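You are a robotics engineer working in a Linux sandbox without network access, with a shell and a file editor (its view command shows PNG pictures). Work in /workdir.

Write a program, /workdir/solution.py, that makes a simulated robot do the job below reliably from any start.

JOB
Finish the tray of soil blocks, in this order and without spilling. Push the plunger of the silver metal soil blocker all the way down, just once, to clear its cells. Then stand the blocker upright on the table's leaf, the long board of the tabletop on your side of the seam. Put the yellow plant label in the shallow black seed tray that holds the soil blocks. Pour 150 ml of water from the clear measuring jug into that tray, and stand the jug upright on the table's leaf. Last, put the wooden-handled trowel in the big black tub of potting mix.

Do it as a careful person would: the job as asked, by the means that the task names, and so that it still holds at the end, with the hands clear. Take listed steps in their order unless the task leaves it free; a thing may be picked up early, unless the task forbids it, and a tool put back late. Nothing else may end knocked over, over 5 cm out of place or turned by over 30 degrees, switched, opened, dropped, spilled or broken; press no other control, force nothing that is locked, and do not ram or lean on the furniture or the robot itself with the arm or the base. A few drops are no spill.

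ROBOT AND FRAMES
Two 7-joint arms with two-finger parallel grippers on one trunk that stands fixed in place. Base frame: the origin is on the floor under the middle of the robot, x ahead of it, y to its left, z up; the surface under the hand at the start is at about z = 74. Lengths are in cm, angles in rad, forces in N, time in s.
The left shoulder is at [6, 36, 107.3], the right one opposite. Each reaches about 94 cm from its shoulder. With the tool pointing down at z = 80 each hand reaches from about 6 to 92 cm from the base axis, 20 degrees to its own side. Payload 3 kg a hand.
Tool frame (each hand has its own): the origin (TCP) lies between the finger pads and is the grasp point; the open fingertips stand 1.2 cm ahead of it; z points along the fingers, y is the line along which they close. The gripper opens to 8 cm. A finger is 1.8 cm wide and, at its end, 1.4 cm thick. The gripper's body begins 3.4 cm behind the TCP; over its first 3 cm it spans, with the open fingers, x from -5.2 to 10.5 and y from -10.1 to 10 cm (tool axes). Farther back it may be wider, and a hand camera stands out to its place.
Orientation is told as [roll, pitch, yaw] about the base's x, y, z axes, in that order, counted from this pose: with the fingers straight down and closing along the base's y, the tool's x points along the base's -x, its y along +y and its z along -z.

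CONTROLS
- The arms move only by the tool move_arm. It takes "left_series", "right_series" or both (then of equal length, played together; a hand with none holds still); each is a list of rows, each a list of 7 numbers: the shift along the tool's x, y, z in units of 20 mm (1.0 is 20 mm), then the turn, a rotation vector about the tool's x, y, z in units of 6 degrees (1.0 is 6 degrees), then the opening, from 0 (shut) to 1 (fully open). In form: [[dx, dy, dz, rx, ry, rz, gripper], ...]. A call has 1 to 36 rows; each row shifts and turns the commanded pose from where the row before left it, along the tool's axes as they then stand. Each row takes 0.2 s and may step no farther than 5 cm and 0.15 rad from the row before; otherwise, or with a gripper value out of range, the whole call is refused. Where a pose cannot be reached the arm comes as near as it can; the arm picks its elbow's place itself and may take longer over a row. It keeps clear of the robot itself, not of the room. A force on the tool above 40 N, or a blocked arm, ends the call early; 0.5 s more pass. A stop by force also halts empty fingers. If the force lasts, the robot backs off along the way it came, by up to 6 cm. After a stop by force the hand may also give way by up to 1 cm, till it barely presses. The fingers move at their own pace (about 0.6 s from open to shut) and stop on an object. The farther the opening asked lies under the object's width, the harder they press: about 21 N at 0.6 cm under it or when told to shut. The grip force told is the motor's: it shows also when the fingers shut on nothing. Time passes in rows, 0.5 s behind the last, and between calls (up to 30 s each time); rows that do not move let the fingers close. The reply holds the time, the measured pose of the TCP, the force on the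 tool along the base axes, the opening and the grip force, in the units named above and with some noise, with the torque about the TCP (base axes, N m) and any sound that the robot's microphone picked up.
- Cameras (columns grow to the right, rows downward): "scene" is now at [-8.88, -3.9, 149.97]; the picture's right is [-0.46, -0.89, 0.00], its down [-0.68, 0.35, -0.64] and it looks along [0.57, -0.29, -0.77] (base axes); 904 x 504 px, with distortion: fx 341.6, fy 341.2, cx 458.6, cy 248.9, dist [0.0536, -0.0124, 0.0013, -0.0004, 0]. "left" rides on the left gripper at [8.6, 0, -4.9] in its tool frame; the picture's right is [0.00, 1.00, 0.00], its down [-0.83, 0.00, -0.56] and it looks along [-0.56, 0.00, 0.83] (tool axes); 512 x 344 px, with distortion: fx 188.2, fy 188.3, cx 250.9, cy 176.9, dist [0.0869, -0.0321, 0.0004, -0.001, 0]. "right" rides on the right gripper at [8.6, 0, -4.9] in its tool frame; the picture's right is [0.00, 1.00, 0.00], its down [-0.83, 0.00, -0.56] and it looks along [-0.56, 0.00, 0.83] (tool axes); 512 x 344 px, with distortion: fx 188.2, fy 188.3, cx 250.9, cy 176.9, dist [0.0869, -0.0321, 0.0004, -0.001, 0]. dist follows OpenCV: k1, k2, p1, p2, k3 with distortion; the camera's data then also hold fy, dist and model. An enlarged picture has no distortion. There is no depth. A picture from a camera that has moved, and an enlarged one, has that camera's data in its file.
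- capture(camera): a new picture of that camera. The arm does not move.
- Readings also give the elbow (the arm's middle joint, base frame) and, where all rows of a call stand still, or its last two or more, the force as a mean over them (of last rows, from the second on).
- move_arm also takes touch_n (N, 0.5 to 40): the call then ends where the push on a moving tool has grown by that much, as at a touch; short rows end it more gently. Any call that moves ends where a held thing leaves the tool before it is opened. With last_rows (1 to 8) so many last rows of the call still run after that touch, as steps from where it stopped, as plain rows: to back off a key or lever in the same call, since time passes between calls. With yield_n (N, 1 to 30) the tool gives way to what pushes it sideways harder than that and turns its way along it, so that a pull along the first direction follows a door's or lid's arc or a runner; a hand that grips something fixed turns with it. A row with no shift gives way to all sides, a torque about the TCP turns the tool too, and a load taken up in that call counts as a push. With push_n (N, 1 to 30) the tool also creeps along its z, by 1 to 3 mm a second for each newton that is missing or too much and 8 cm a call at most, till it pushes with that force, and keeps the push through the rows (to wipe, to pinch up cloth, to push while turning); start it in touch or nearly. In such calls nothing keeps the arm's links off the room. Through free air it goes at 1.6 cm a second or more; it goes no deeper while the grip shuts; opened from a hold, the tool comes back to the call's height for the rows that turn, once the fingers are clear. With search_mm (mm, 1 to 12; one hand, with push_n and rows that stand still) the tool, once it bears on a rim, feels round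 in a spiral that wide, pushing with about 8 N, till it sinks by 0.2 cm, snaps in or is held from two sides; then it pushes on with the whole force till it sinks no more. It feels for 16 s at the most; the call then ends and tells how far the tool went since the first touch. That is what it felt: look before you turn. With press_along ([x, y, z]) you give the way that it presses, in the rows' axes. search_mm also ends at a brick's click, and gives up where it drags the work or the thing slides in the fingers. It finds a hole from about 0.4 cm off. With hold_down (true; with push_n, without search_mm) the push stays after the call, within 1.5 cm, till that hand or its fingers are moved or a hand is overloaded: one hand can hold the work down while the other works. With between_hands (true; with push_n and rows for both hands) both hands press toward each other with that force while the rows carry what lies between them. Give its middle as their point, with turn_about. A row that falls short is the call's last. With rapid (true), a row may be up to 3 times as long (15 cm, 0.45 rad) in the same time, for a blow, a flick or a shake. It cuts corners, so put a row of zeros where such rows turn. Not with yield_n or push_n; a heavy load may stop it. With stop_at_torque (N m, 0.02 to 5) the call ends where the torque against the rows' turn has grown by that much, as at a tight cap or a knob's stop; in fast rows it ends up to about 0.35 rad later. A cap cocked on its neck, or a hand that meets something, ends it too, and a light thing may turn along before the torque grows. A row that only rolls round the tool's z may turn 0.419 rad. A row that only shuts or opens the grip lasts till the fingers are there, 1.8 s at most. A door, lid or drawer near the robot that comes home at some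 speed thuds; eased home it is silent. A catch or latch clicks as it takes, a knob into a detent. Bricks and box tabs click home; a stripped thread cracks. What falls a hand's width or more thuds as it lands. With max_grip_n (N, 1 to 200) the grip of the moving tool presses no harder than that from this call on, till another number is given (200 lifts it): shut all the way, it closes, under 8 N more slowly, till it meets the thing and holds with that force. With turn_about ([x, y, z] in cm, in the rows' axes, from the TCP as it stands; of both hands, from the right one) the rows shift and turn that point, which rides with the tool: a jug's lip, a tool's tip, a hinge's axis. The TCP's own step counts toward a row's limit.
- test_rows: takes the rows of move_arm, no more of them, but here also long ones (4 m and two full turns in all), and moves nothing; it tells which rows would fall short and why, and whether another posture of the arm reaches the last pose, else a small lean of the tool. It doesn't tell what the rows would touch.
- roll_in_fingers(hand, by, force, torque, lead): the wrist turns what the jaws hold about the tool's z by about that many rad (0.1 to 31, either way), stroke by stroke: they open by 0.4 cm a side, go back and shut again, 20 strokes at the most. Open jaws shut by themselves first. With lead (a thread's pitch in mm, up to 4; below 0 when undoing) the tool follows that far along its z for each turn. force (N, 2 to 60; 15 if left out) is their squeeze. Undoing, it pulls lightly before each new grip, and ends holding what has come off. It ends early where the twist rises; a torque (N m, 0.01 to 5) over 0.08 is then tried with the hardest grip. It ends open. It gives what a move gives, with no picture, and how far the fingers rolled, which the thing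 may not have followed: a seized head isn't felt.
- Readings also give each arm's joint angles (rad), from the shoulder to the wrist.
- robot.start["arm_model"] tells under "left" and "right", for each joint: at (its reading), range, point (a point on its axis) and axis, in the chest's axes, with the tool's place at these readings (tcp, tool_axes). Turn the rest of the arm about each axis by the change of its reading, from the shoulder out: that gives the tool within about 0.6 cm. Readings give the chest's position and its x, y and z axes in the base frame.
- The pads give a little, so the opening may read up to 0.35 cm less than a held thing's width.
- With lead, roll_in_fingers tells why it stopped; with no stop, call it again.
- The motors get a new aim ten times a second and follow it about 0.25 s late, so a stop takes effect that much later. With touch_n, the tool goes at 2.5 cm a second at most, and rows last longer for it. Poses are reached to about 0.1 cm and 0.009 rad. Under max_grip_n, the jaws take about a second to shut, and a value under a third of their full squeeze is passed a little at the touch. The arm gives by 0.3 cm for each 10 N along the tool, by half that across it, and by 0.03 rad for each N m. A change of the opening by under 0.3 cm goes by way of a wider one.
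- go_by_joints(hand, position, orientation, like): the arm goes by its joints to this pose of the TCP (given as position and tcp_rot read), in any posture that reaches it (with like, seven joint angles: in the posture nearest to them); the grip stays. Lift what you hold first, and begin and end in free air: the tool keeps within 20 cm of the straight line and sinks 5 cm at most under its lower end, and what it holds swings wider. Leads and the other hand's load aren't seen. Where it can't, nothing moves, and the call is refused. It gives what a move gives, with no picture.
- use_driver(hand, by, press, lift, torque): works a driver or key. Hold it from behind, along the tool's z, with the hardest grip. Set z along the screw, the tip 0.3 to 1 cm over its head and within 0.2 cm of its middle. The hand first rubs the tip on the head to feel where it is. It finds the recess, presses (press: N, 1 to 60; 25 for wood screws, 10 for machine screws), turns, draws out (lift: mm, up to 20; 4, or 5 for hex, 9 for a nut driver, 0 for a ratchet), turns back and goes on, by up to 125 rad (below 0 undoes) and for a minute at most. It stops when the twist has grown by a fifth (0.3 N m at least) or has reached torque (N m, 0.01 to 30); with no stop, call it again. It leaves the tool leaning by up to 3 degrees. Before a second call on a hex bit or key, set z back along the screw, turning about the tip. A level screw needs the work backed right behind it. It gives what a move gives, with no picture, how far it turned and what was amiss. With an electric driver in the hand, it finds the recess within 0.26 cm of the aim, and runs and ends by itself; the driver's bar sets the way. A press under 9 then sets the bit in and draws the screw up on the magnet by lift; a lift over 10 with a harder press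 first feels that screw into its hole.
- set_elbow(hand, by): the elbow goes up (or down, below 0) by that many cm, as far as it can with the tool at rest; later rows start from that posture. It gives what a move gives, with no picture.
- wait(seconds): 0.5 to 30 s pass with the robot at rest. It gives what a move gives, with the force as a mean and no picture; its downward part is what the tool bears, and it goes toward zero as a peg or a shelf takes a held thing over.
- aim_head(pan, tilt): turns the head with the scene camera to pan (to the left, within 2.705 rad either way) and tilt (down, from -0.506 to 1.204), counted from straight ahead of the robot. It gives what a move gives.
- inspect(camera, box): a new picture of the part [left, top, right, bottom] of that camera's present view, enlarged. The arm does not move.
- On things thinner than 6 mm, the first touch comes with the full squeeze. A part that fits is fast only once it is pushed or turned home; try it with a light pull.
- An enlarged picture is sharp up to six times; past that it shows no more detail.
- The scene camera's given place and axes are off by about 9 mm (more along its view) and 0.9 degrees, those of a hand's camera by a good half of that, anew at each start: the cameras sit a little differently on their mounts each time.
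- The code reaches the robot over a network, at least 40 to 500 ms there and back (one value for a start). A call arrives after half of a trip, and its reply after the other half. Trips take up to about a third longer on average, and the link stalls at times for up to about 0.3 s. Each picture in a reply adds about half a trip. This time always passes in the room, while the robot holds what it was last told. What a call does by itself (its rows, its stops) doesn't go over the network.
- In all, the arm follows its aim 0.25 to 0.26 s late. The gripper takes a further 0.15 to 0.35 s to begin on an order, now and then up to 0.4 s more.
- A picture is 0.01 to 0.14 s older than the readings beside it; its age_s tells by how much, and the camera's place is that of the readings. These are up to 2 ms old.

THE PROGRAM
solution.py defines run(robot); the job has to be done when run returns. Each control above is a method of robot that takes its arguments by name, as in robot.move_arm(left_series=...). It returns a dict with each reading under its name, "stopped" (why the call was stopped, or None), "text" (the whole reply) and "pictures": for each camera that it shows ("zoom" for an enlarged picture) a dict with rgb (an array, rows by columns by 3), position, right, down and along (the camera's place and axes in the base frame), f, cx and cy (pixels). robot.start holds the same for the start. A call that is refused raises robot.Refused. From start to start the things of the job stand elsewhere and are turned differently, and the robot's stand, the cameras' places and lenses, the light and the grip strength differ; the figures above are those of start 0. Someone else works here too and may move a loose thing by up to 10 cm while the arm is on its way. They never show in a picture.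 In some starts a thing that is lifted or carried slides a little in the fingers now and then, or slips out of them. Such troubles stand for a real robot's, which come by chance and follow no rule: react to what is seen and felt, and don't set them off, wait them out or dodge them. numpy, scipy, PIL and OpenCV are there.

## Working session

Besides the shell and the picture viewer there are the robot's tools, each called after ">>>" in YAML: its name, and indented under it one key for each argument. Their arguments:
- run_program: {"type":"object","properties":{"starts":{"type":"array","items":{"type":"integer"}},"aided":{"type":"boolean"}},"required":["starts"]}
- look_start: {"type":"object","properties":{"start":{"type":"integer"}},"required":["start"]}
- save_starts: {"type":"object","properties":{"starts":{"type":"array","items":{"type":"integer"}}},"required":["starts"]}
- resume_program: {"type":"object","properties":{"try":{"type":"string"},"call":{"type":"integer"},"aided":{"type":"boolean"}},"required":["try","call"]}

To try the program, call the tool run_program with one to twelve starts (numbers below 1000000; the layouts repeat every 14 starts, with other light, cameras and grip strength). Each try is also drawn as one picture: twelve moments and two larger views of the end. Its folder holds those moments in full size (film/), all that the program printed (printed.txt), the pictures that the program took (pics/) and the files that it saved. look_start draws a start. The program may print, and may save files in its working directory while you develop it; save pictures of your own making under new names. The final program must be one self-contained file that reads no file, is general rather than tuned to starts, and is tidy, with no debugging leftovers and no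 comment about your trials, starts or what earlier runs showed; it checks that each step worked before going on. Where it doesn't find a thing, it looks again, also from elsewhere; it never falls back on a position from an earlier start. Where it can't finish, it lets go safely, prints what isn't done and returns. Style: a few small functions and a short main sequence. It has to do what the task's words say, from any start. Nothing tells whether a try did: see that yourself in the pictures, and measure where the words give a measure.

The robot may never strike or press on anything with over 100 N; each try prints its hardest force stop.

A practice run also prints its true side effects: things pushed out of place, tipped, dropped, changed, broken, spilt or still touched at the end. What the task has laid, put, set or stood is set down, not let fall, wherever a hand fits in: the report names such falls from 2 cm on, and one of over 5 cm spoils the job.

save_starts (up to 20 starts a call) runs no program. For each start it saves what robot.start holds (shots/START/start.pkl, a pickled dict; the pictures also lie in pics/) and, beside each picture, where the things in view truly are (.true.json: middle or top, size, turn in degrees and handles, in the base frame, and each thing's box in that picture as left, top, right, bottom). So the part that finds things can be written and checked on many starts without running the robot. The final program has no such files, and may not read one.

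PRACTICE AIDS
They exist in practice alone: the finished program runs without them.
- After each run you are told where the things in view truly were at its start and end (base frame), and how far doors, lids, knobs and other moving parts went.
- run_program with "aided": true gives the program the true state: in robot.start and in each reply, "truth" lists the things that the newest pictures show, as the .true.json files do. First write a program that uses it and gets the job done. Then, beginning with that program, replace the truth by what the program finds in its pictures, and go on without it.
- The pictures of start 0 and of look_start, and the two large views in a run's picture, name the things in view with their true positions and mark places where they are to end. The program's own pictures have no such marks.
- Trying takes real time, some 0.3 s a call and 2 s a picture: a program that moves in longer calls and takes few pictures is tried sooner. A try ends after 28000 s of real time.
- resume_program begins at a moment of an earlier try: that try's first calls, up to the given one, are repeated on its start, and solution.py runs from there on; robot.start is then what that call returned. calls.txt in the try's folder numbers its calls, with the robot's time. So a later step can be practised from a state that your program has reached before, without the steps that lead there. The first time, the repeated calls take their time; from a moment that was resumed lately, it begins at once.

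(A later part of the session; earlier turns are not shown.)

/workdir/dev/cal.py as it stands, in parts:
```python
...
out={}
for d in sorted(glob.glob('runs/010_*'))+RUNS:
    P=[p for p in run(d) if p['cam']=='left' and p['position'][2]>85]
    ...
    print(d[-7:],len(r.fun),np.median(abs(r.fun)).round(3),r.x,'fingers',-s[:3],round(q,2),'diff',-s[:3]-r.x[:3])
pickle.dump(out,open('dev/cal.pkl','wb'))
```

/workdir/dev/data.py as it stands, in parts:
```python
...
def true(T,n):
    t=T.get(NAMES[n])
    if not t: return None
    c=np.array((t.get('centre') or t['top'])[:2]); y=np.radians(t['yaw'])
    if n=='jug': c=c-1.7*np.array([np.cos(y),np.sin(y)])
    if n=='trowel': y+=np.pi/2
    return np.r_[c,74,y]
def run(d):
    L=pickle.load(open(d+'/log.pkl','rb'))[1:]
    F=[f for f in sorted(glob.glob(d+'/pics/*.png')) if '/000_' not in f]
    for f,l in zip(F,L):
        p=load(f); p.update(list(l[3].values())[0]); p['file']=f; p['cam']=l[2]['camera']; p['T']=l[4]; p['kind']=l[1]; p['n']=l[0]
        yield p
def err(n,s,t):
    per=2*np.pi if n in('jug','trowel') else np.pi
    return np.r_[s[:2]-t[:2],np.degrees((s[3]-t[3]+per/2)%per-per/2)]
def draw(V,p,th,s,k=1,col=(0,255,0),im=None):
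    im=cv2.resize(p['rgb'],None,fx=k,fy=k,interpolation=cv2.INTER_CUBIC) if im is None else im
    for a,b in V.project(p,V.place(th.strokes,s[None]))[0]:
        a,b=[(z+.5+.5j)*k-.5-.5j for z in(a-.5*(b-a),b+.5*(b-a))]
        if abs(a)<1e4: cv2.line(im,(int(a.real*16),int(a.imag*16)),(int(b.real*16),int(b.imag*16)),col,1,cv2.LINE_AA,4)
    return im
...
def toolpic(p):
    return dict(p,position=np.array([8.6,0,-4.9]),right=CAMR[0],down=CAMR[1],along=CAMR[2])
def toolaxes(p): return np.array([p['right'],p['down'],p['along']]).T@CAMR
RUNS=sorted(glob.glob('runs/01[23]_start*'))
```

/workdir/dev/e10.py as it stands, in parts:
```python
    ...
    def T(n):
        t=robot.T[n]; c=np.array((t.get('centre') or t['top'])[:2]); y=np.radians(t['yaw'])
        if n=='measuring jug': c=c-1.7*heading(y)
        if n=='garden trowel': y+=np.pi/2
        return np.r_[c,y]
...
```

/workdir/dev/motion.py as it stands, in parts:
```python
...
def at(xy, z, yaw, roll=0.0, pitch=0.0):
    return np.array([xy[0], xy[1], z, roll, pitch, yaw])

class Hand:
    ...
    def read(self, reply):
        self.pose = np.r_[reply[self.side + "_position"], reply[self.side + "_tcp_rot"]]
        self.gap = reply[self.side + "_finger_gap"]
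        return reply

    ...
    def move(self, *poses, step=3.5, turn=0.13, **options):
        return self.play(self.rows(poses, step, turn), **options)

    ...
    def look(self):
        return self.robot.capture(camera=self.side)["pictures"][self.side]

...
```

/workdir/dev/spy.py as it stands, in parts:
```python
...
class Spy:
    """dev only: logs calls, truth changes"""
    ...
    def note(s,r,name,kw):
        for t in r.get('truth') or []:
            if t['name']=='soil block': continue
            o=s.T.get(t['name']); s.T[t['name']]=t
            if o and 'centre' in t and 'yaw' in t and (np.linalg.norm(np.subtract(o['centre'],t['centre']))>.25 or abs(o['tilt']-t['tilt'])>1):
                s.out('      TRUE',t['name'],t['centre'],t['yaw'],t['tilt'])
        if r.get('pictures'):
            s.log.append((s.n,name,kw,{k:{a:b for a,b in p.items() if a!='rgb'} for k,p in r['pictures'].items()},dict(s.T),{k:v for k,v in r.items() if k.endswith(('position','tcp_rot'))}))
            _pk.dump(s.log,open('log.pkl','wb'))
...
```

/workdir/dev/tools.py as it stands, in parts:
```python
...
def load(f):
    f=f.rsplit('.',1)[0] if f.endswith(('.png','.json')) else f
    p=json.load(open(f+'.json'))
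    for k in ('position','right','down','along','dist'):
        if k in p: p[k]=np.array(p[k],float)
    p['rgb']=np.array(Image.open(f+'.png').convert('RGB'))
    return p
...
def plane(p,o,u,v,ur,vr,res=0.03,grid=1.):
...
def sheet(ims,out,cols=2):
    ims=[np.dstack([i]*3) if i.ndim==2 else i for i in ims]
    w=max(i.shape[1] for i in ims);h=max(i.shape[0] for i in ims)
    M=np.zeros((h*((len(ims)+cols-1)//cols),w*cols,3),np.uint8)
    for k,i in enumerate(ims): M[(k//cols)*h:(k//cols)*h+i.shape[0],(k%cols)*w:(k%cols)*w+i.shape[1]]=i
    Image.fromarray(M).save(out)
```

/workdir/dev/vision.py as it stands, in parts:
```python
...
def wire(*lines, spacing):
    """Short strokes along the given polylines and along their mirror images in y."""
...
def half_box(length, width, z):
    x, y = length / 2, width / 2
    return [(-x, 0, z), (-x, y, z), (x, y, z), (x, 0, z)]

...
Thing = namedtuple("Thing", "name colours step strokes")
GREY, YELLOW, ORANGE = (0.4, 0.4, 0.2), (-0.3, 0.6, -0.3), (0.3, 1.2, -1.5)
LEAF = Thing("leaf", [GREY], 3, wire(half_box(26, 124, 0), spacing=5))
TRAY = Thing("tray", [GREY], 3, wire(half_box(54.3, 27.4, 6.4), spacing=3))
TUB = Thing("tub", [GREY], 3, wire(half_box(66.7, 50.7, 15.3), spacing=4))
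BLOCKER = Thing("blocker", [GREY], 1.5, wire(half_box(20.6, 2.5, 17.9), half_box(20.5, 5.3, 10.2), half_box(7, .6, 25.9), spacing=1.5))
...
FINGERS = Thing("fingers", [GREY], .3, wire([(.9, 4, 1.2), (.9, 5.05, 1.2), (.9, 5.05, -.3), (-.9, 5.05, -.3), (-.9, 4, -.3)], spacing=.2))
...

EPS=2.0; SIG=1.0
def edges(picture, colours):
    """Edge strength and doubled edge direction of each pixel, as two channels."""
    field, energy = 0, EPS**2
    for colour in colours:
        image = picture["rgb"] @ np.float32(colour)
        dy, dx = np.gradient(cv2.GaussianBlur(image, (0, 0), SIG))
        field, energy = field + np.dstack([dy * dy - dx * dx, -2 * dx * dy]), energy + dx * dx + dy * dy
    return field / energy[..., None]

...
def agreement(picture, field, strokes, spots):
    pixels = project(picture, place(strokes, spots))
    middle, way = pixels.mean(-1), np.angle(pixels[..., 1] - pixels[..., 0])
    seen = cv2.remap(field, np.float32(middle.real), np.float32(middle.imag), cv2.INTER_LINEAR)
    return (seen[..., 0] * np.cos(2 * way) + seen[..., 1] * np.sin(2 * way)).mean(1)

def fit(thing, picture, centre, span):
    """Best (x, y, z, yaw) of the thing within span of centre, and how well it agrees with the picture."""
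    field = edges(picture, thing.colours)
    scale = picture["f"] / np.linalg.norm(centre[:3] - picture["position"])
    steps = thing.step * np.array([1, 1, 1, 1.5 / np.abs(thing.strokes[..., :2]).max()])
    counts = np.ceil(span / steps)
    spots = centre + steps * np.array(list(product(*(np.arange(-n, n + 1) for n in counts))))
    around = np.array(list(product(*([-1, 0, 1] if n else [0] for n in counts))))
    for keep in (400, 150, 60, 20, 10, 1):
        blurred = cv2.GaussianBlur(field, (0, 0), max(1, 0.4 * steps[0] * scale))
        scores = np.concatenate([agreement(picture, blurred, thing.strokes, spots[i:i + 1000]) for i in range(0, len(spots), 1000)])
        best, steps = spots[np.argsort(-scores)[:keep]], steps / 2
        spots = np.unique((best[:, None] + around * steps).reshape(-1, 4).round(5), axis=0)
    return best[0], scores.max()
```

```bash
cd /workdir; cat >> dev/data.py <<'E'
def fix(p,x):
    F=np.array([p['right'],p['down'],p['along']]).T@Rotation.from_rotvec(x[3:],degrees=True).as_matrix()
    return dict(p,position=p['position']+toolaxes(p)@x[:3],right=F[:,0],down=F[:,1],along=F[:,2])
E
cat > dev/fi2.py <<'E'
from data import *
from tools import plane
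import vision as V
from scipy.optimize import minimize
C=pickle.load(open('dev/cal.pkl','rb'))
P=[fix(toolpic([p for p in run(d) if p['cam']=='left'][2]),C[d]) for d in sorted(glob.glob('runs/010_*'))]
F=[cv2.GaussianBlur(V.edges(p,[V.GREY]),(0,0),1.5) for p in P]
def model(v):
    a,y0,y1,z0,z1,y2=v
    return V.wire([(a,y0,z0),(a,y1,z0),(a,y2,z1),(-a,y2,z1),(-a,y0,z1)],spacing=.05)
f=lambda v:-sum(V.agreement(p,g,model(v),np.zeros((1,4)))[0] for p,g in zip(P,F))/4+10*(v[1]-4.1)**2
r=minimize(f,[.9,4.1,5.05,1.35,-.1,5.05],method='Powell'); print(r.x,r.fun)
ims=[]
for p in P:
    ims.append(draw(V,p,V.FINGERS._replace(strokes=model(r.x)),np.zeros(4),6)[1250:1950,300:1200])
    ims.append(plane(p,[.9,0,0],[0,1,0],[0,0,1],(3,11),(-4,2.5),.01,1))
sheet(ims[:4],'v/a.png',2)
E
python3 dev/fi2.py
```

```text
[ 0.40827944  4.11046719  5.22973578  1.2603414  -0.3605874   5.07821002] -0.5476659251997421
```

View /workdir/v/a.png

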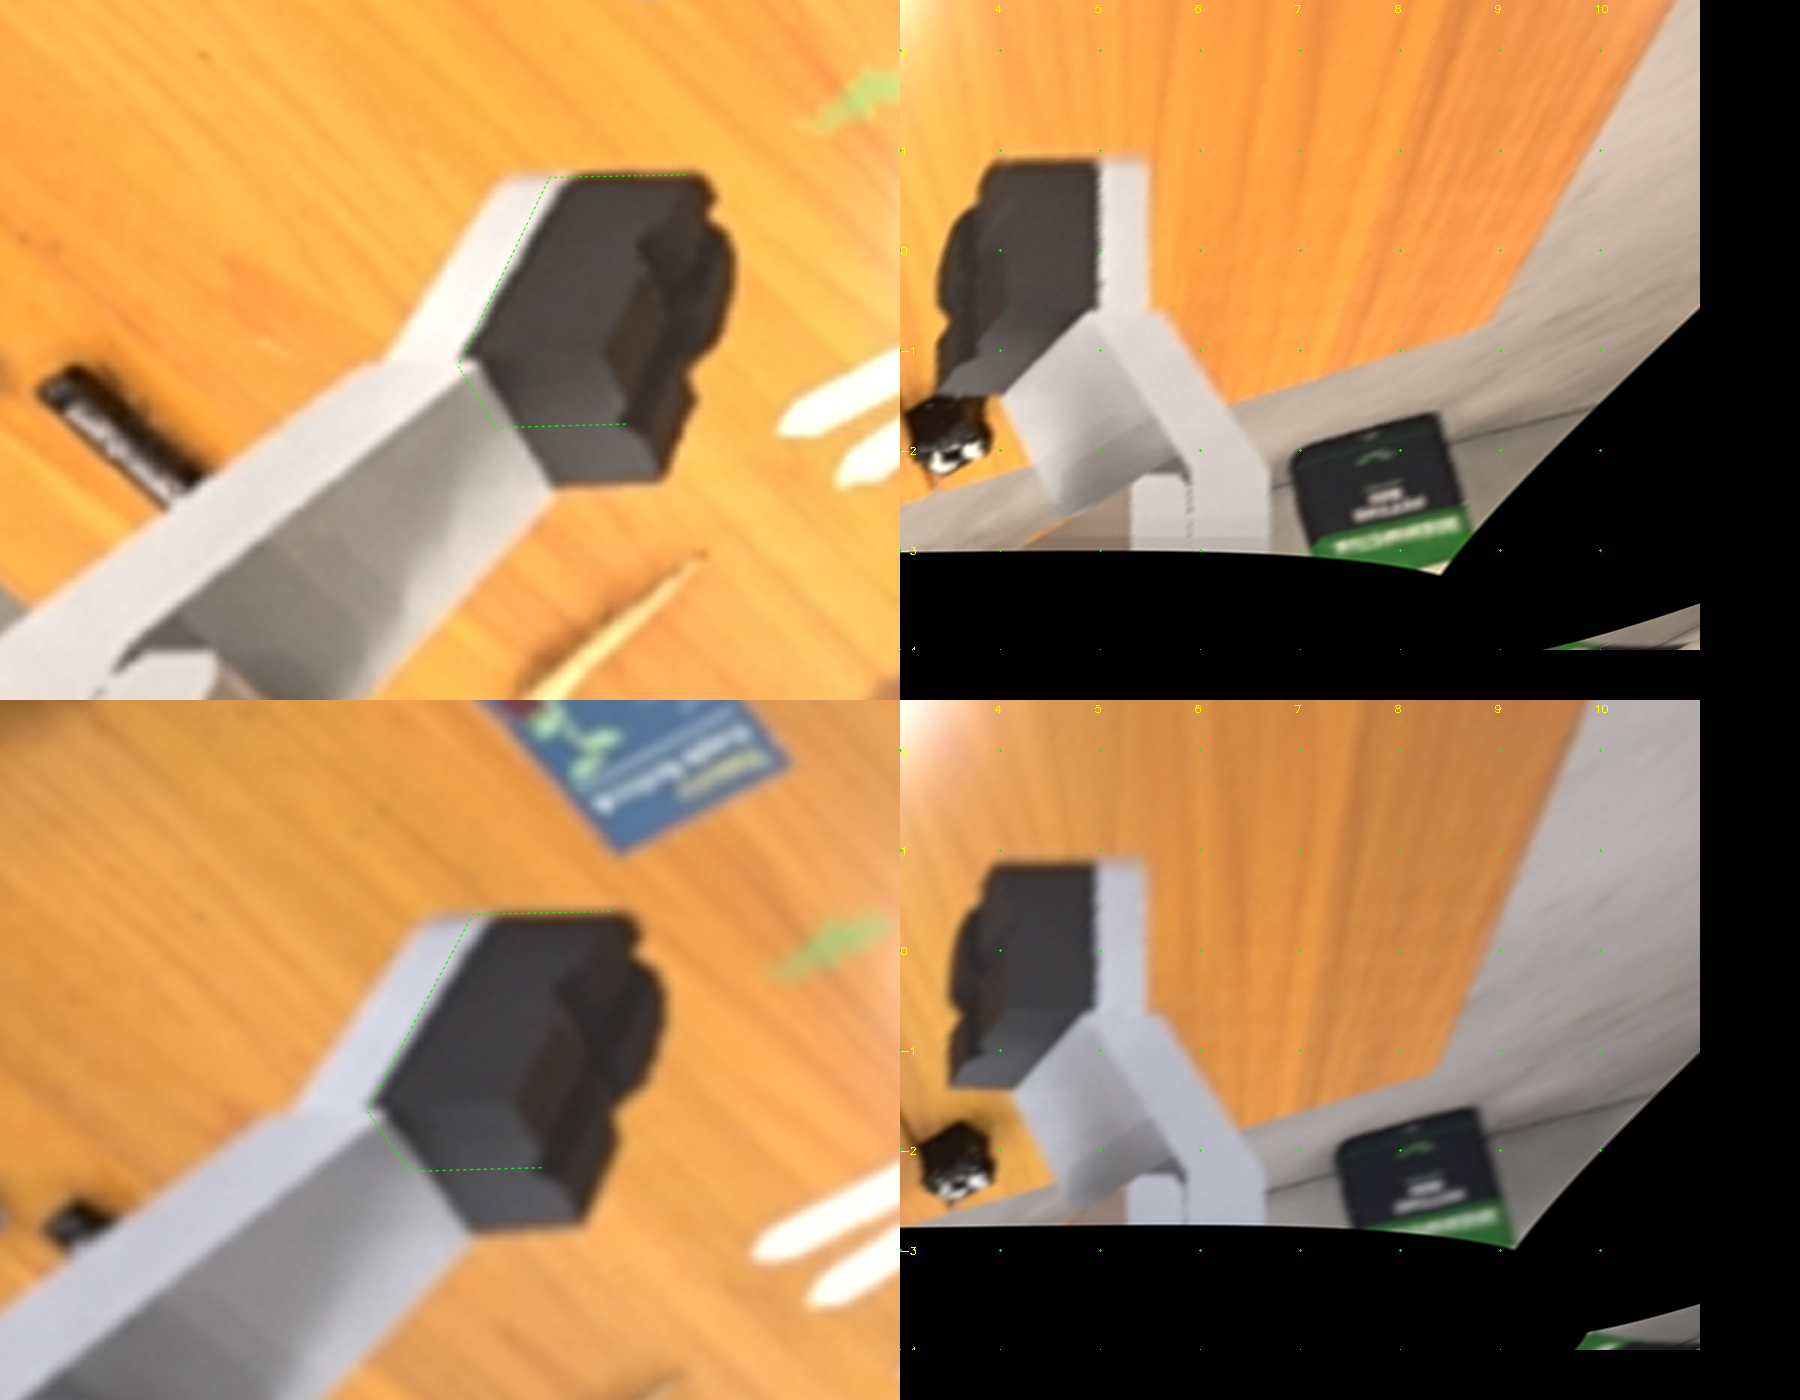

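```bash
cd /workdir; python3 - <<'E'
import re
s=open('dev/vision.py').read()
s=re.sub(r'FINGERS = .*\n','FINGERS = Thing("fingers", [GREY], .3, wire([(.9, 4, .9), (.9, 5.48, .9), (.9, 5.48, -.45), (.9, 6.68, -2.2)], [(.9, 5, .9), (.9, 5, -.6), (-.9, 5, -.6), (-.9, 4.2, -.6)], spacing=.25))\n',s)
s=s.replace("EPS=2.0; SIG=1.0","EPS=2.0; SIG=1.0; NORM=0; BAL=0; DOG=0")
s=s.replace("    return field / energy[..., None]","    if NORM: energy=(energy+cv2.GaussianBlur(energy,(0,0),NORM))/2\n    return field / energy[..., None]")
s=s.replace("    return (seen[..., 0] * np.cos(2 * way) + seen[..., 1] * np.sin(2 * way)).mean(1)","    want=np.stack([np.cos(2*way),np.sin(2*way)],-1); w=want-BAL*want.mean(1,keepdims=True)\n    return (seen*w).sum((1,2))/(want*w).sum((1,2))")
s=s.replace("        scores = np.conc","        if DOG: blurred=blurred-DOG*cv2.GaussianBlur(field,(0,0),max(4,1.5*thing.step*scale))\n        scores = np.conc")
open('dev/vision.py','w').write(s)
E
cat > dev/r2.py <<'E'
from data import *
from tools import plane
import vision as V
C=pickle.load(open('dev/cal.pkl','rb'))
d='runs/013_start35'; P=list(run(d)); ims=[]
for p in P[1:3]:
    s,q=V.fit(V.FINGERS,toolpic(p),np.zeros(4),np.array([1.8,1.8,1.8,0])); print(s,q,C[d])
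    p=fix(p,np.r_[-s[:3],0,0,0]); L=true(p['T'],'leaf')
    ims.append(plane(p,L[:3],[0,1,0],[1,0,0],(-10,85) if p['cam']=='left' else (-85,10),(-20,25),.055,5))
p=P[2]; p=fix(p,np.r_[-s[:3],0,0,0]); L=true(p['T'],'tub'); u=np.array([np.cos(L[3]),np.sin(L[3]),0])
ims.append(plane(p,L[:3]+[0,0,15.3],np.cross(u,[0,0,1]),-u,(-35,35),(-40,-5),.055,5))
sheet(ims,'v/a.png',1)
E
python3 dev/r2.py
```

```text
[-0.58125 -0.09375  0.84375  0.     ] 0.8437115 [ 0.37342148  0.03193915 -0.64582789  0.05739492  0.38548406  0.14283949]
[ 0.17812  0.36562 -1.04063  0.     ] 0.7236027 [ 0.37342148  0.03193915 -0.64582789  0.05739492  0.38548406  0.14283949]
```

View /workdir/v/a.png

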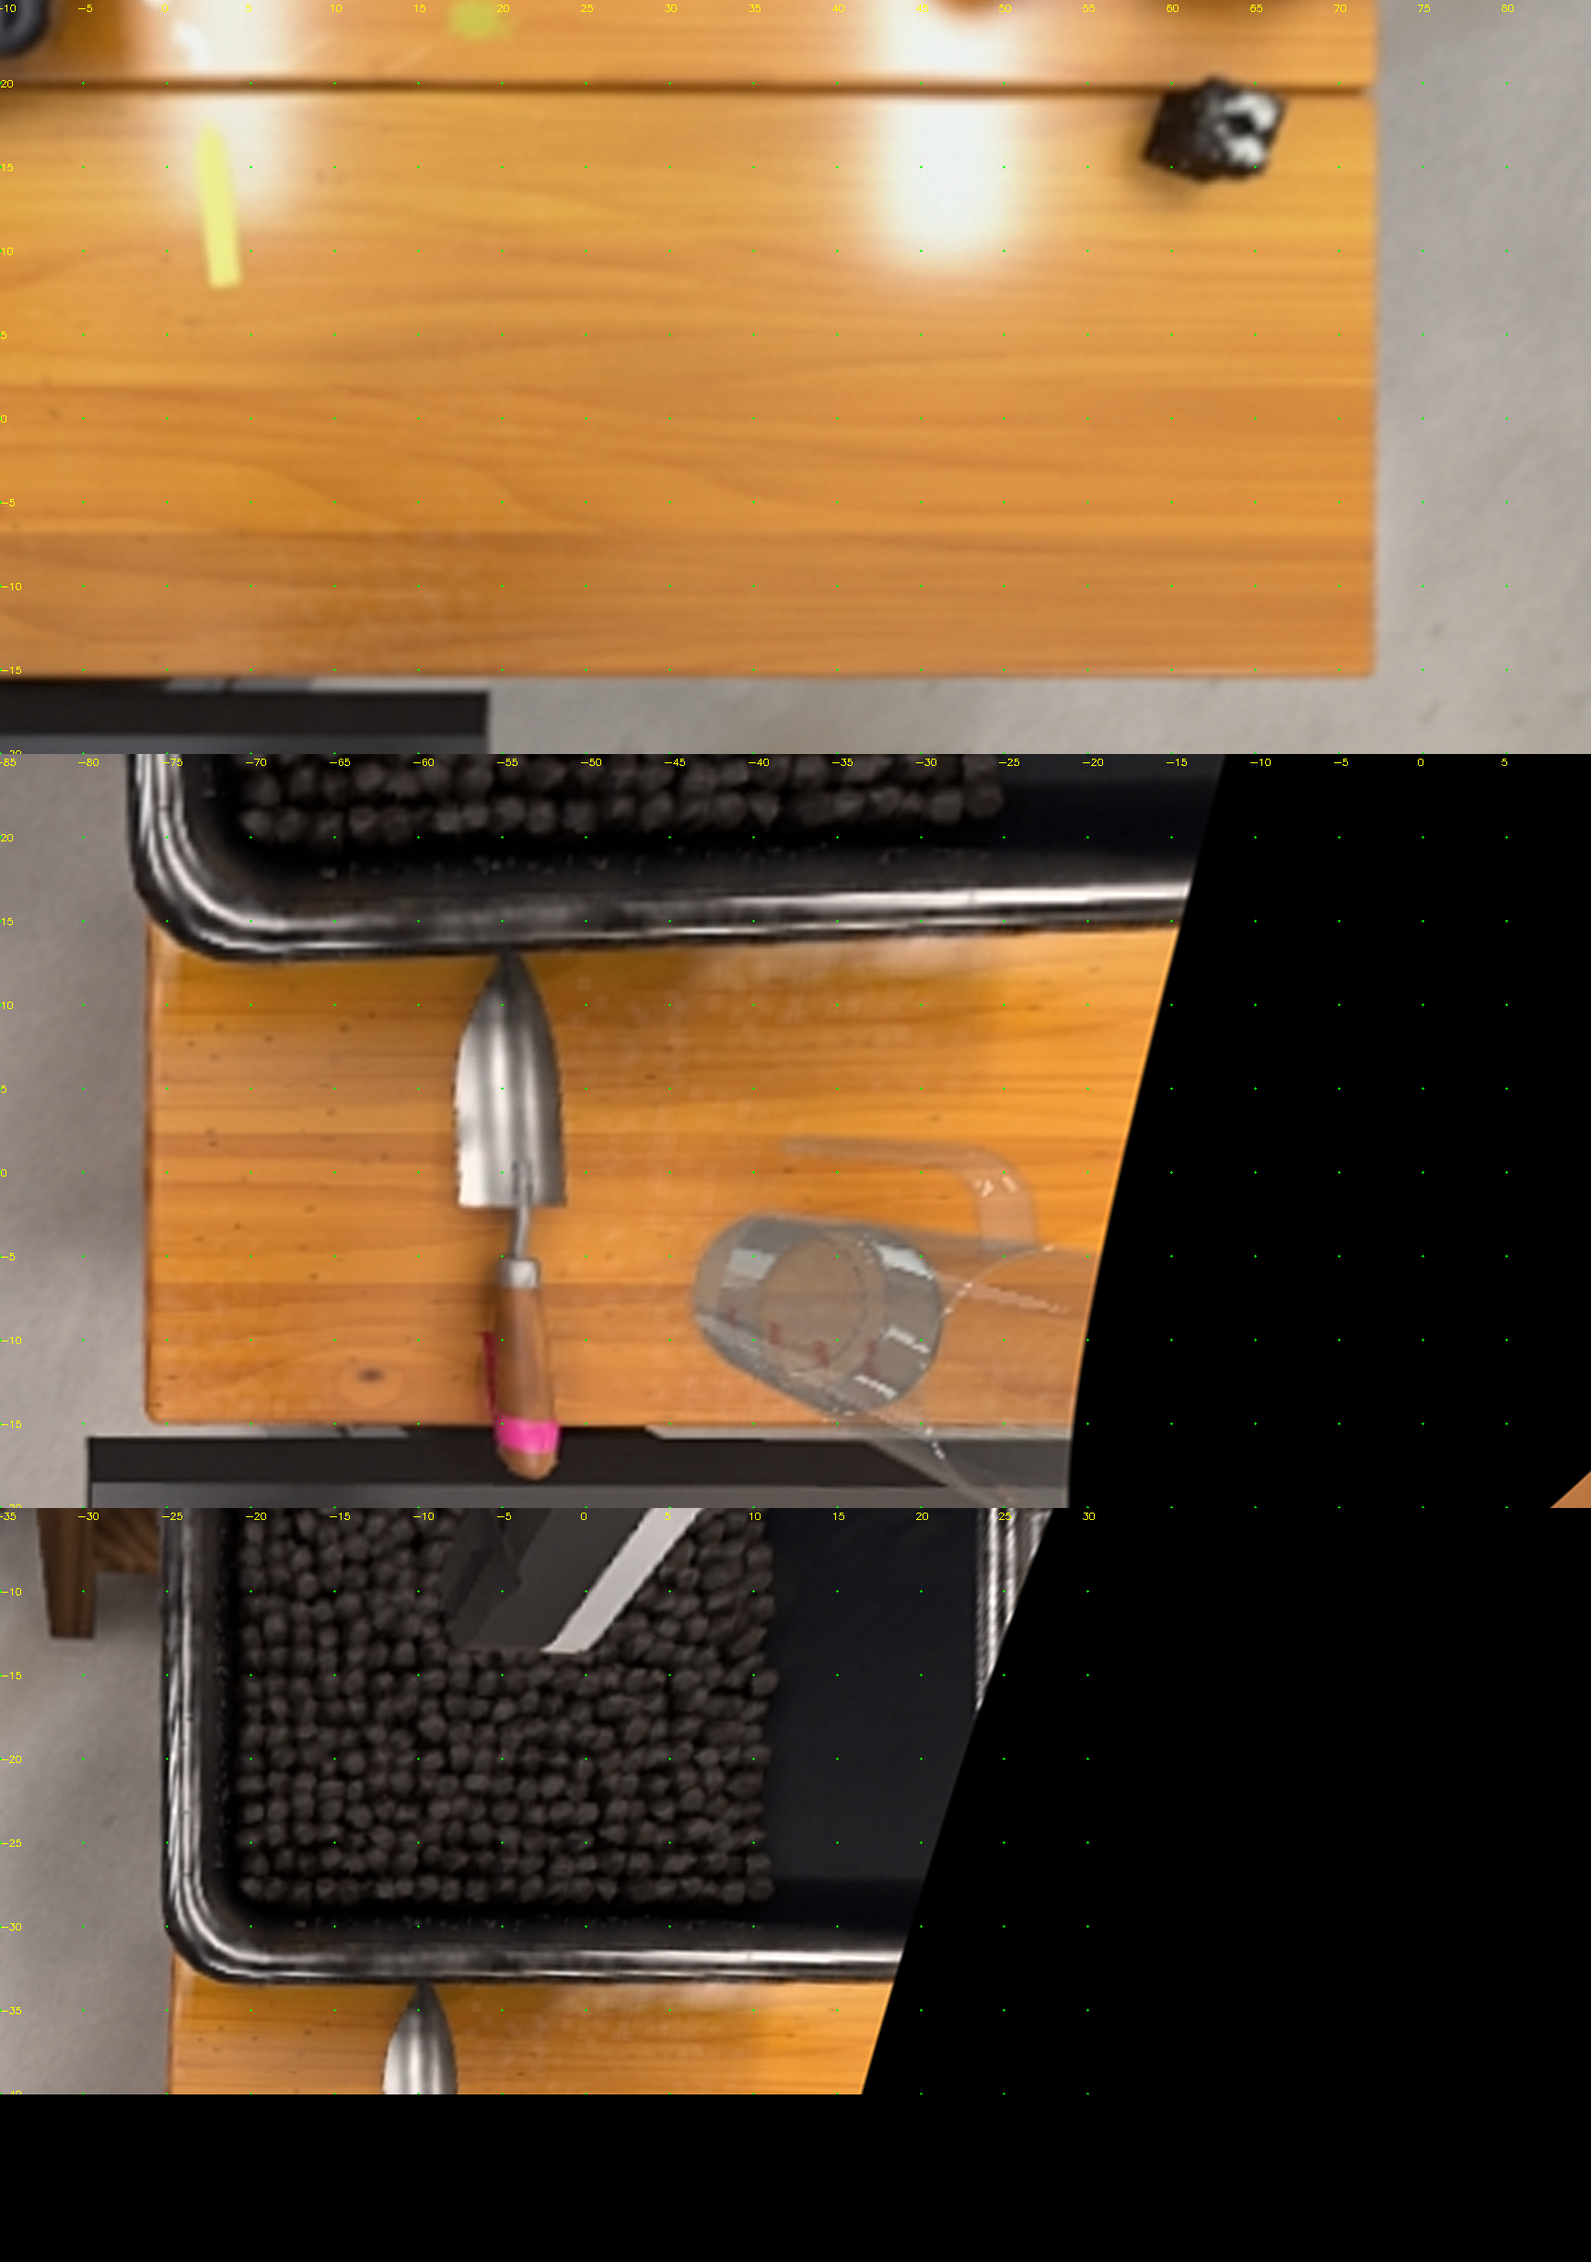

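```bash
cd /workdir; python3 - <<'E'
s=open('dev/vision.py').read()
s=s.replace('Thing("leaf", [GREY], 3, wire(half_box(26, 124, 0), spacing=5))','Thing("leaf", [GREY, ORANGE], 3, wire(half_box(34.7, 148.5, 0), spacing=5))')
s=s.replace('wire(half_box(66.7, 50.7, 15.3), spacing=4)','wire(half_box(66.7, 50.7, 15), half_box(63, 47, 15.3), half_box(52.6, 38.2, 7), spacing=6)')
open('dev/vision.py','w').write(s)
s=open('dev/data.py').read()
s=s.replace("    if n=='trowel': y+=","    if n=='leaf': c=c+[2.25,-2]\n    if n=='trowel': y+=")
s=s.replace("p['T']=l[4];","p['T']=l[4]; lab=l[4].get('plant label'); good=lab if lab and lab['centre'][1]<60 else good; p['T']['plant label']=good;").replace("    for f,l in zip(F,L):","    good=None\n    for l in L:\n        lab=l[4].get('plant label')\n        if lab and lab['centre'][1]<60: good=lab; break\n    for f,l in zip(F,L):")
open('dev/data.py','w').write(s)
s=open('dev/spy.py').read()
s=s.replace("if t['name']=='soil block': continue","if t['name']=='soil block' or (t['name']=='plant label' and t['centre'][0]>70 and t['centre'][1]>45): continue")
open('dev/spy.py','w').write(s)
E
cat > dev/t2.py <<'E'
from data import *
import vision as V,time,sys
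cv2.setNumThreads(1)
np.set_printoptions(precision=2,suppress=True,linewidth=200)
P=[next(run(d)) for d in RUNS]
A=V.agreement
def margin(th,p,centre=np.array([60,10,74,0.]),span=(42,70)):
    t=true(p['T'],th.name); per=2*np.pi if th.name in('jug','trowel') else np.pi
    sp=np.array([*span,0,np.pi if th.name in('jug','trowel','label') else np.pi/2])
    V.agreement=A
    s,q=V.fit(th,p,centre,sp); e=err(th.name,s,t); ok=np.linalg.norm(e[:2])<6 and abs(e[2])<15
    if not ok:
        q0=max(V.fit(th,p,t+[0,0,0,k],np.array([3,3,0,.03]))[1] for k in ([0,np.pi] if th.name=='label' else [0])); return q0,q,ok,e
    def B(pic,f,st,spots):
        near=(np.linalg.norm(spots[:,:2]-t[:2],axis=1)<8)&(abs((spots[:,3]-t[3]+per/2)%per-per/2)<(9 if th.name=='jug' else .5))
        return A(pic,f,st,spots)-near
    V.agreement=B; r=V.fit(th,p,centre,sp)[1]; V.agreement=A
    return q,r,ok,e
for cfg in sys.argv[2:]:
    exec(cfg,V.__dict__); print(cfg)
    for n in sys.argv[1].split(','):
        th=getattr(V,n.upper()); R=[margin(th,p) for p in P]
        q=np.array([r[:2] for r in R]); E=np.array([r[3] for r in R if r[2]])
        print('  %-8s ok %d true %.2f..%.2f false %.2f..%.2f minmargin %.2f'%(n,sum(r[2] for r in R),q[:,0].min(),q[:,0].max(),q[:,1].min(),q[:,1].max(),(q[:,0]-q[:,1]).min()),'bias',E.mean(0),'max',abs(E).max(0),flush=True)
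E
export OMP_NUM_THREADS=1; (python3 dev/t2.py leaf,tray,tub,label,trowel 'EPS=2' 'EPS=4' > v/o1 &  python3 dev/t2.py leaf,tray,tub,label,trowel 'EPS=2;DOG=1' 'EPS=2;DOG=0;BAL=.8' > v/o2; wait); cat v/o1 v/o2
```

```text
EPS=2
  leaf     ok 14 true 0.56..0.67 false 0.51..0.58 minmargin 0.03 bias [-0.08 -0.33 -0.53] max [3.06 2.91 1.41]
  tray     ok 14 true 0.54..0.73 false 0.49..0.59 minmargin 0.01 bias [-0.34 -0.76 -0.13] max [5.92 2.72 1.04]
  tub      ok 13 true 0.40..0.54 false 0.34..0.43 minmargin -0.03 bias [ 0.92 -0.77 -0.55] max [3.63 2.94 2.11]
  label    ok 14 true 0.66..0.80 false 0.26..0.37 minmargin 0.38 bias [ 0.09 -0.69  0.02] max [3.14 2.48 1.19]
  trowel   ok 2 true 0.62..0.72 false 0.59..0.65 minmargin -0.01 bias [ 0.4  -0.68  1.26] max [0.84 0.74 1.8 ]
EPS=4
  leaf     ok 14 true 0.50..0.62 false 0.45..0.51 minmargin 0.03 bias [-0.01 -0.3  -0.5 ] max [3.06 2.81 1.41]
  tray     ok 13 true 0.47..0.62 false 0.41..0.48 minmargin -0.01 bias [-0.73 -0.77 -0.27] max [5.96 2.47 1.34]
  tub      ok 13 true 0.34..0.46 false 0.27..0.35 minmargin -0.01 bias [ 0.98 -0.77 -0.51] max [3.63 2.94 2.11]
  label    ok 14 true 0.48..0.69 false 0.19..0.25 minmargin 0.28 bias [ 0.1  -0.69  0.14] max [3.18 2.48 1.17]
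  trowel   ok 6 true 0.59..0.68 false 0.50..0.56 minmargin 0.03 bias [ 0.79 -0.59  1.26] max [3.27 2.3  2.16]
EPS=2;DOG=1
  leaf     ok 14 true 0.32..0.46 false 0.28..0.36 minmargin 0.01 bias [-0.11 -0.31 -0.48] max [3.16 2.91 1.41]
  tray     ok 12 true 0.34..0.55 false 0.35..0.41 minmargin -0.06 bias [-0.07 -0.89 -0.15] max [5.92 2.72 1.04]
  tub      ok 13 true 0.24..0.37 false 0.23..0.28 minmargin -0.04 bias [ 0.94 -0.78 -0.45] max [3.63 2.94 2.11]
  label    ok 14 true 0.42..0.57 false 0.20..0.30 minmargin 0.19 bias [ 0.09 -0.7  -0.04] max [3.18 2.48 1.19]
  trowel   ok 14 true 0.47..0.54 false 0.31..0.38 minmargin 0.11 bias [ 0.98 -0.97  1.13] max [3.27 2.8  2.16]
EPS=2;DOG=0;BAL=.8
  leaf     ok 13 true 0.50..0.69 false 0.43..0.52 minmargin -0.01 bias [-0.22 -0.22 -0.24] max [3.22 2.91 2.17]
  tray     ok 13 true 0.52..0.71 false 0.49..0.57 minmargin -0.02 bias [-0.5  -0.91  0.03] max [5.92 2.81 1.33]
  tub      ok 13 true 0.41..0.54 false 0.34..0.42 minmargin -0.01 bias [ 0.9  -0.75 -0.55] max [3.54 2.94 2.11]
  label    ok 14 true 0.64..0.80 false 0.29..0.33 minmargin 0.33 bias [ 0.08 -0.68  0.09] max [3.   2.48 1.5 ]
  trowel   ok 14 true 0.52..0.62 false 0.41..0.48 minmargin 0.06 bias [ 0.81 -0.87  0.33] max [3.09 2.86 2.16]
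```

```bash
cd /workdir; python3 - <<'E'
s=open('dev/t2.py').read()
s=s.replace("return q0,q,ok,e","IM.append((q0-q,draw(V,p,th,s,col=(255,0,0)))); return q0,q,ok,e")
s=s.replace("r=V.fit(th,p,centre,sp)[1]; V.agreement=A","s2,r=V.fit(th,p,centre,sp); V.agreement=A; IM.append((q-r,draw(V,p,th,s2,col=(255,0,0),im=draw(V,p,th,s))))")
s=s.replace("th=getattr(V,n.upper());","IM=[]; th=getattr(V,n.upper());")
s=s.replace("for cfg in","OUT=[]\nfor cfg in")
s+="        IM.sort(key=lambda x:x[0]); OUT+=[i[1][40:,150:] for i in IM[:2]]\nsheet(OUT[-8:],'v/t2_%s.png'%sys.argv[1][:4],2)\n"
open('dev/t2.py','w').write(s)
E
python3 dev/t2.py leaf,tray,tub 'EPS=3;DOG=.5;BAL=.5'
```

```text
EPS=3;DOG=.5;BAL=.5
  leaf     ok 14 true 0.42..0.57 false 0.34..0.41 minmargin 0.03 bias [-0.18 -0.29 -0.24] max [3.12 2.91 1.41]
  tray     ok 13 true 0.40..0.58 false 0.39..0.46 minmargin -0.06 bias [-0.5 -0.8 -0.2] max [5.92 2.62 1.04]
  tub      ok 13 true 0.29..0.43 false 0.25..0.32 minmargin -0.03 bias [ 0.96 -0.77 -0.43] max [3.63 2.94 2.11]
```

View /workdir/v/t2_leaf.png

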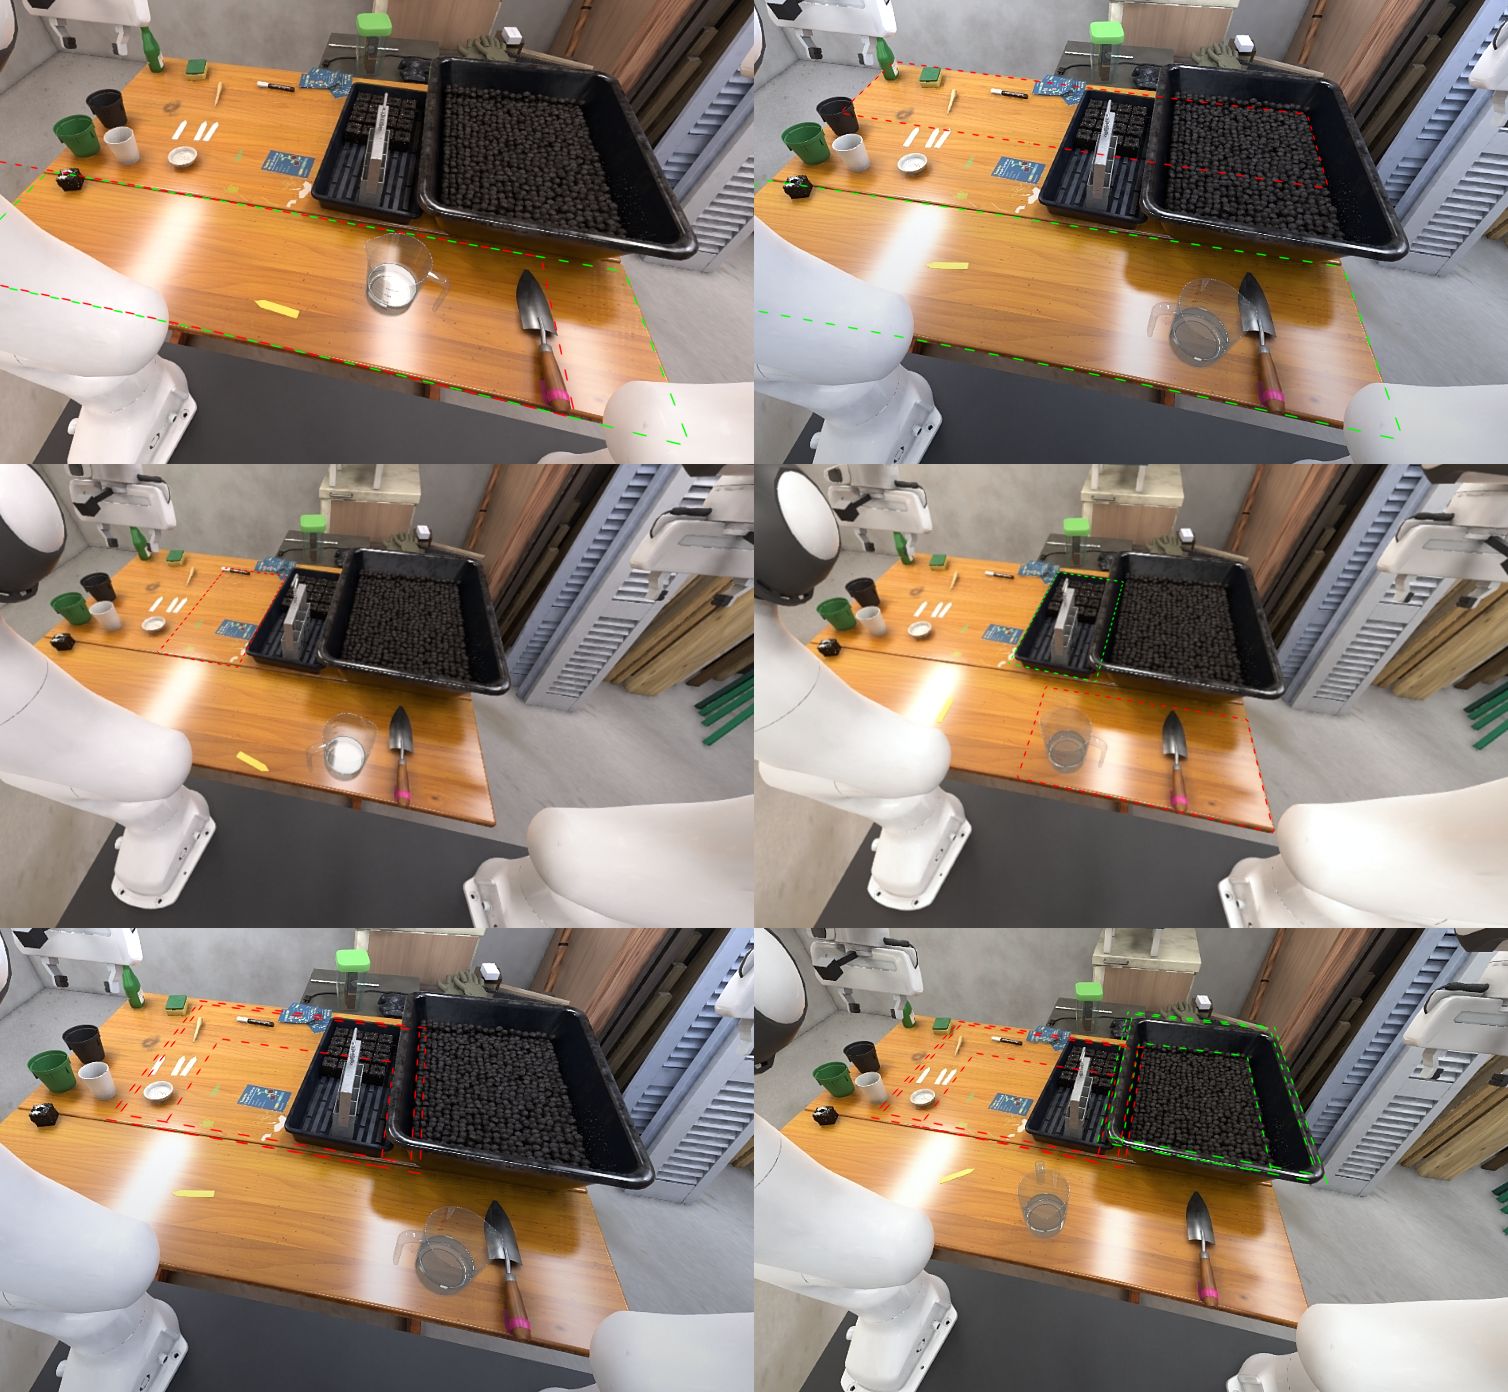

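```bash
cd /workdir; cat > dev/e11.py <<'E'

def run(robot):
    robot=Spy(robot)
    L,R=Hand(robot,'left'),Hand(robot,'right')
    for x,a,b,z in ((54,32,-18,115),(50,18,-30,110)):
        for H,y in ((L,a),(R,b))[::1 if a>20 else -1]: H.move(at([x,y],z,0,0,.45))
        L.look(); R.look()
    print('\n'*1200)
E
cat dev/motion.py dev/spy.py dev/e11.py > solution.py; python3 - <<'E'
import pickle
for s in range(20):
    d=pickle.load(open(f'/workdir/shots/{s}/start.pkl','rb')); print(s,d['left_position'],d['right_position'],d['left_tcp_rot'],d['right_tcp_rot'],d['left_finger_gap'])
E
```

```text
0 [57.51, 17.64, 119.86] [49.72, -27.77, 119.37] [0.0, 0.0, 0.0] [0.0, 0.0, 0.0] 7.98
1 [55.59, 22.84, 122.29] [52.09, -23.41, 119.35] [0.0, 0.0, 0.0] [0.0, 0.0, 0.0] 8.0
2 [57.46, 29.42, 124.08] [48.58, -19.93, 127.02] [0.0, 0.0, 0.0] [0.0, 0.0, 0.0] 7.99
3 [57.61, 28.47, 124.38] [62.35, -20.81, 124.61] [0.0, 0.0, 0.0] [0.0, 0.0, 0.0] 8.01
4 [48.72, 33.15, 126.06] [47.0, -12.01, 123.89] [0.0, 0.0, 0.0] [0.0, 0.0, 0.0] 8.01
5 [58.3, 27.7, 128.59] [45.63, -23.71, 119.18] [0.0, 0.0, 0.0] [0.0, 0.0, 0.0] 8.01
6 [44.92, 27.81, 118.58] [52.28, -13.9, 118.49] [0.0, 0.0, 0.0] [0.0, 0.0, 0.0] 8.0
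7 [57.49, 36.95, 121.06] [49.65, -15.97, 119.27] [0.0, 0.0, 0.0] [0.0, 0.0, 0.0] 8.02
8 [49.84, 21.87, 129.19] [55.77, -22.67, 129.02] [0.0, 0.0, 0.0] [0.0, 0.0, -0.001] 8.01
9 [52.05, 27.91, 126.68] [51.1, -18.74, 120.19] [0.0, 0.0, -0.002] [0.0, 0.0, 0.0] 7.99
10 [48.94, 31.03, 123.3] [60.47, -13.59, 120.11] [0.0, 0.0, -0.002] [0.0, 0.0, 0.0] 8.0
11 [49.86, 39.16, 119.61] [55.37, -8.32, 120.84] [0.0, 0.0, 0.0] [0.0, 0.0, 0.0] 7.99
12 [52.79, 37.7, 118.81] [46.51, -13.86, 126.9] [0.0, 0.0, 0.0] [0.0, 0.0, 0.0] 8.0
13 [63.29, 19.13, 121.12] [60.32, -23.2, 119.25] [0.0, 0.0, 0.0] [0.0, 0.0, 0.0] 8.01
14 [48.95, 20.06, 126.66] [49.61, -27.19, 128.64] [0.0, 0.0, 0.0] [0.0, 0.0, 0.0] 8.0
15 [63.02, 27.66, 125.48] [52.5, -23.61, 120.91] [0.0, 0.0, 0.0] [0.0, 0.0, 0.0] 8.01
16 [51.64, 24.46, 125.84] [56.7, -22.39, 119.15] [0.0, 0.0, 0.0] [0.0, 0.0, 0.0] 8.0
17 [60.91, 29.9, 120.93] [58.81, -25.88, 118.65] [0.0, 0.0, 0.0] [0.0, 0.0, 0.0] 8.0
18 [51.05, 34.65, 124.23] [59.54, -15.85, 118.9] [0.0, 0.0, 0.0] [0.0, 0.0, 0.0] 8.03
19 [54.77, 20.71, 120.31] [50.71, -24.54, 121.48] [0.0, 0.0, 0.0] [0.0, 0.0, -0.002] 8.0
```

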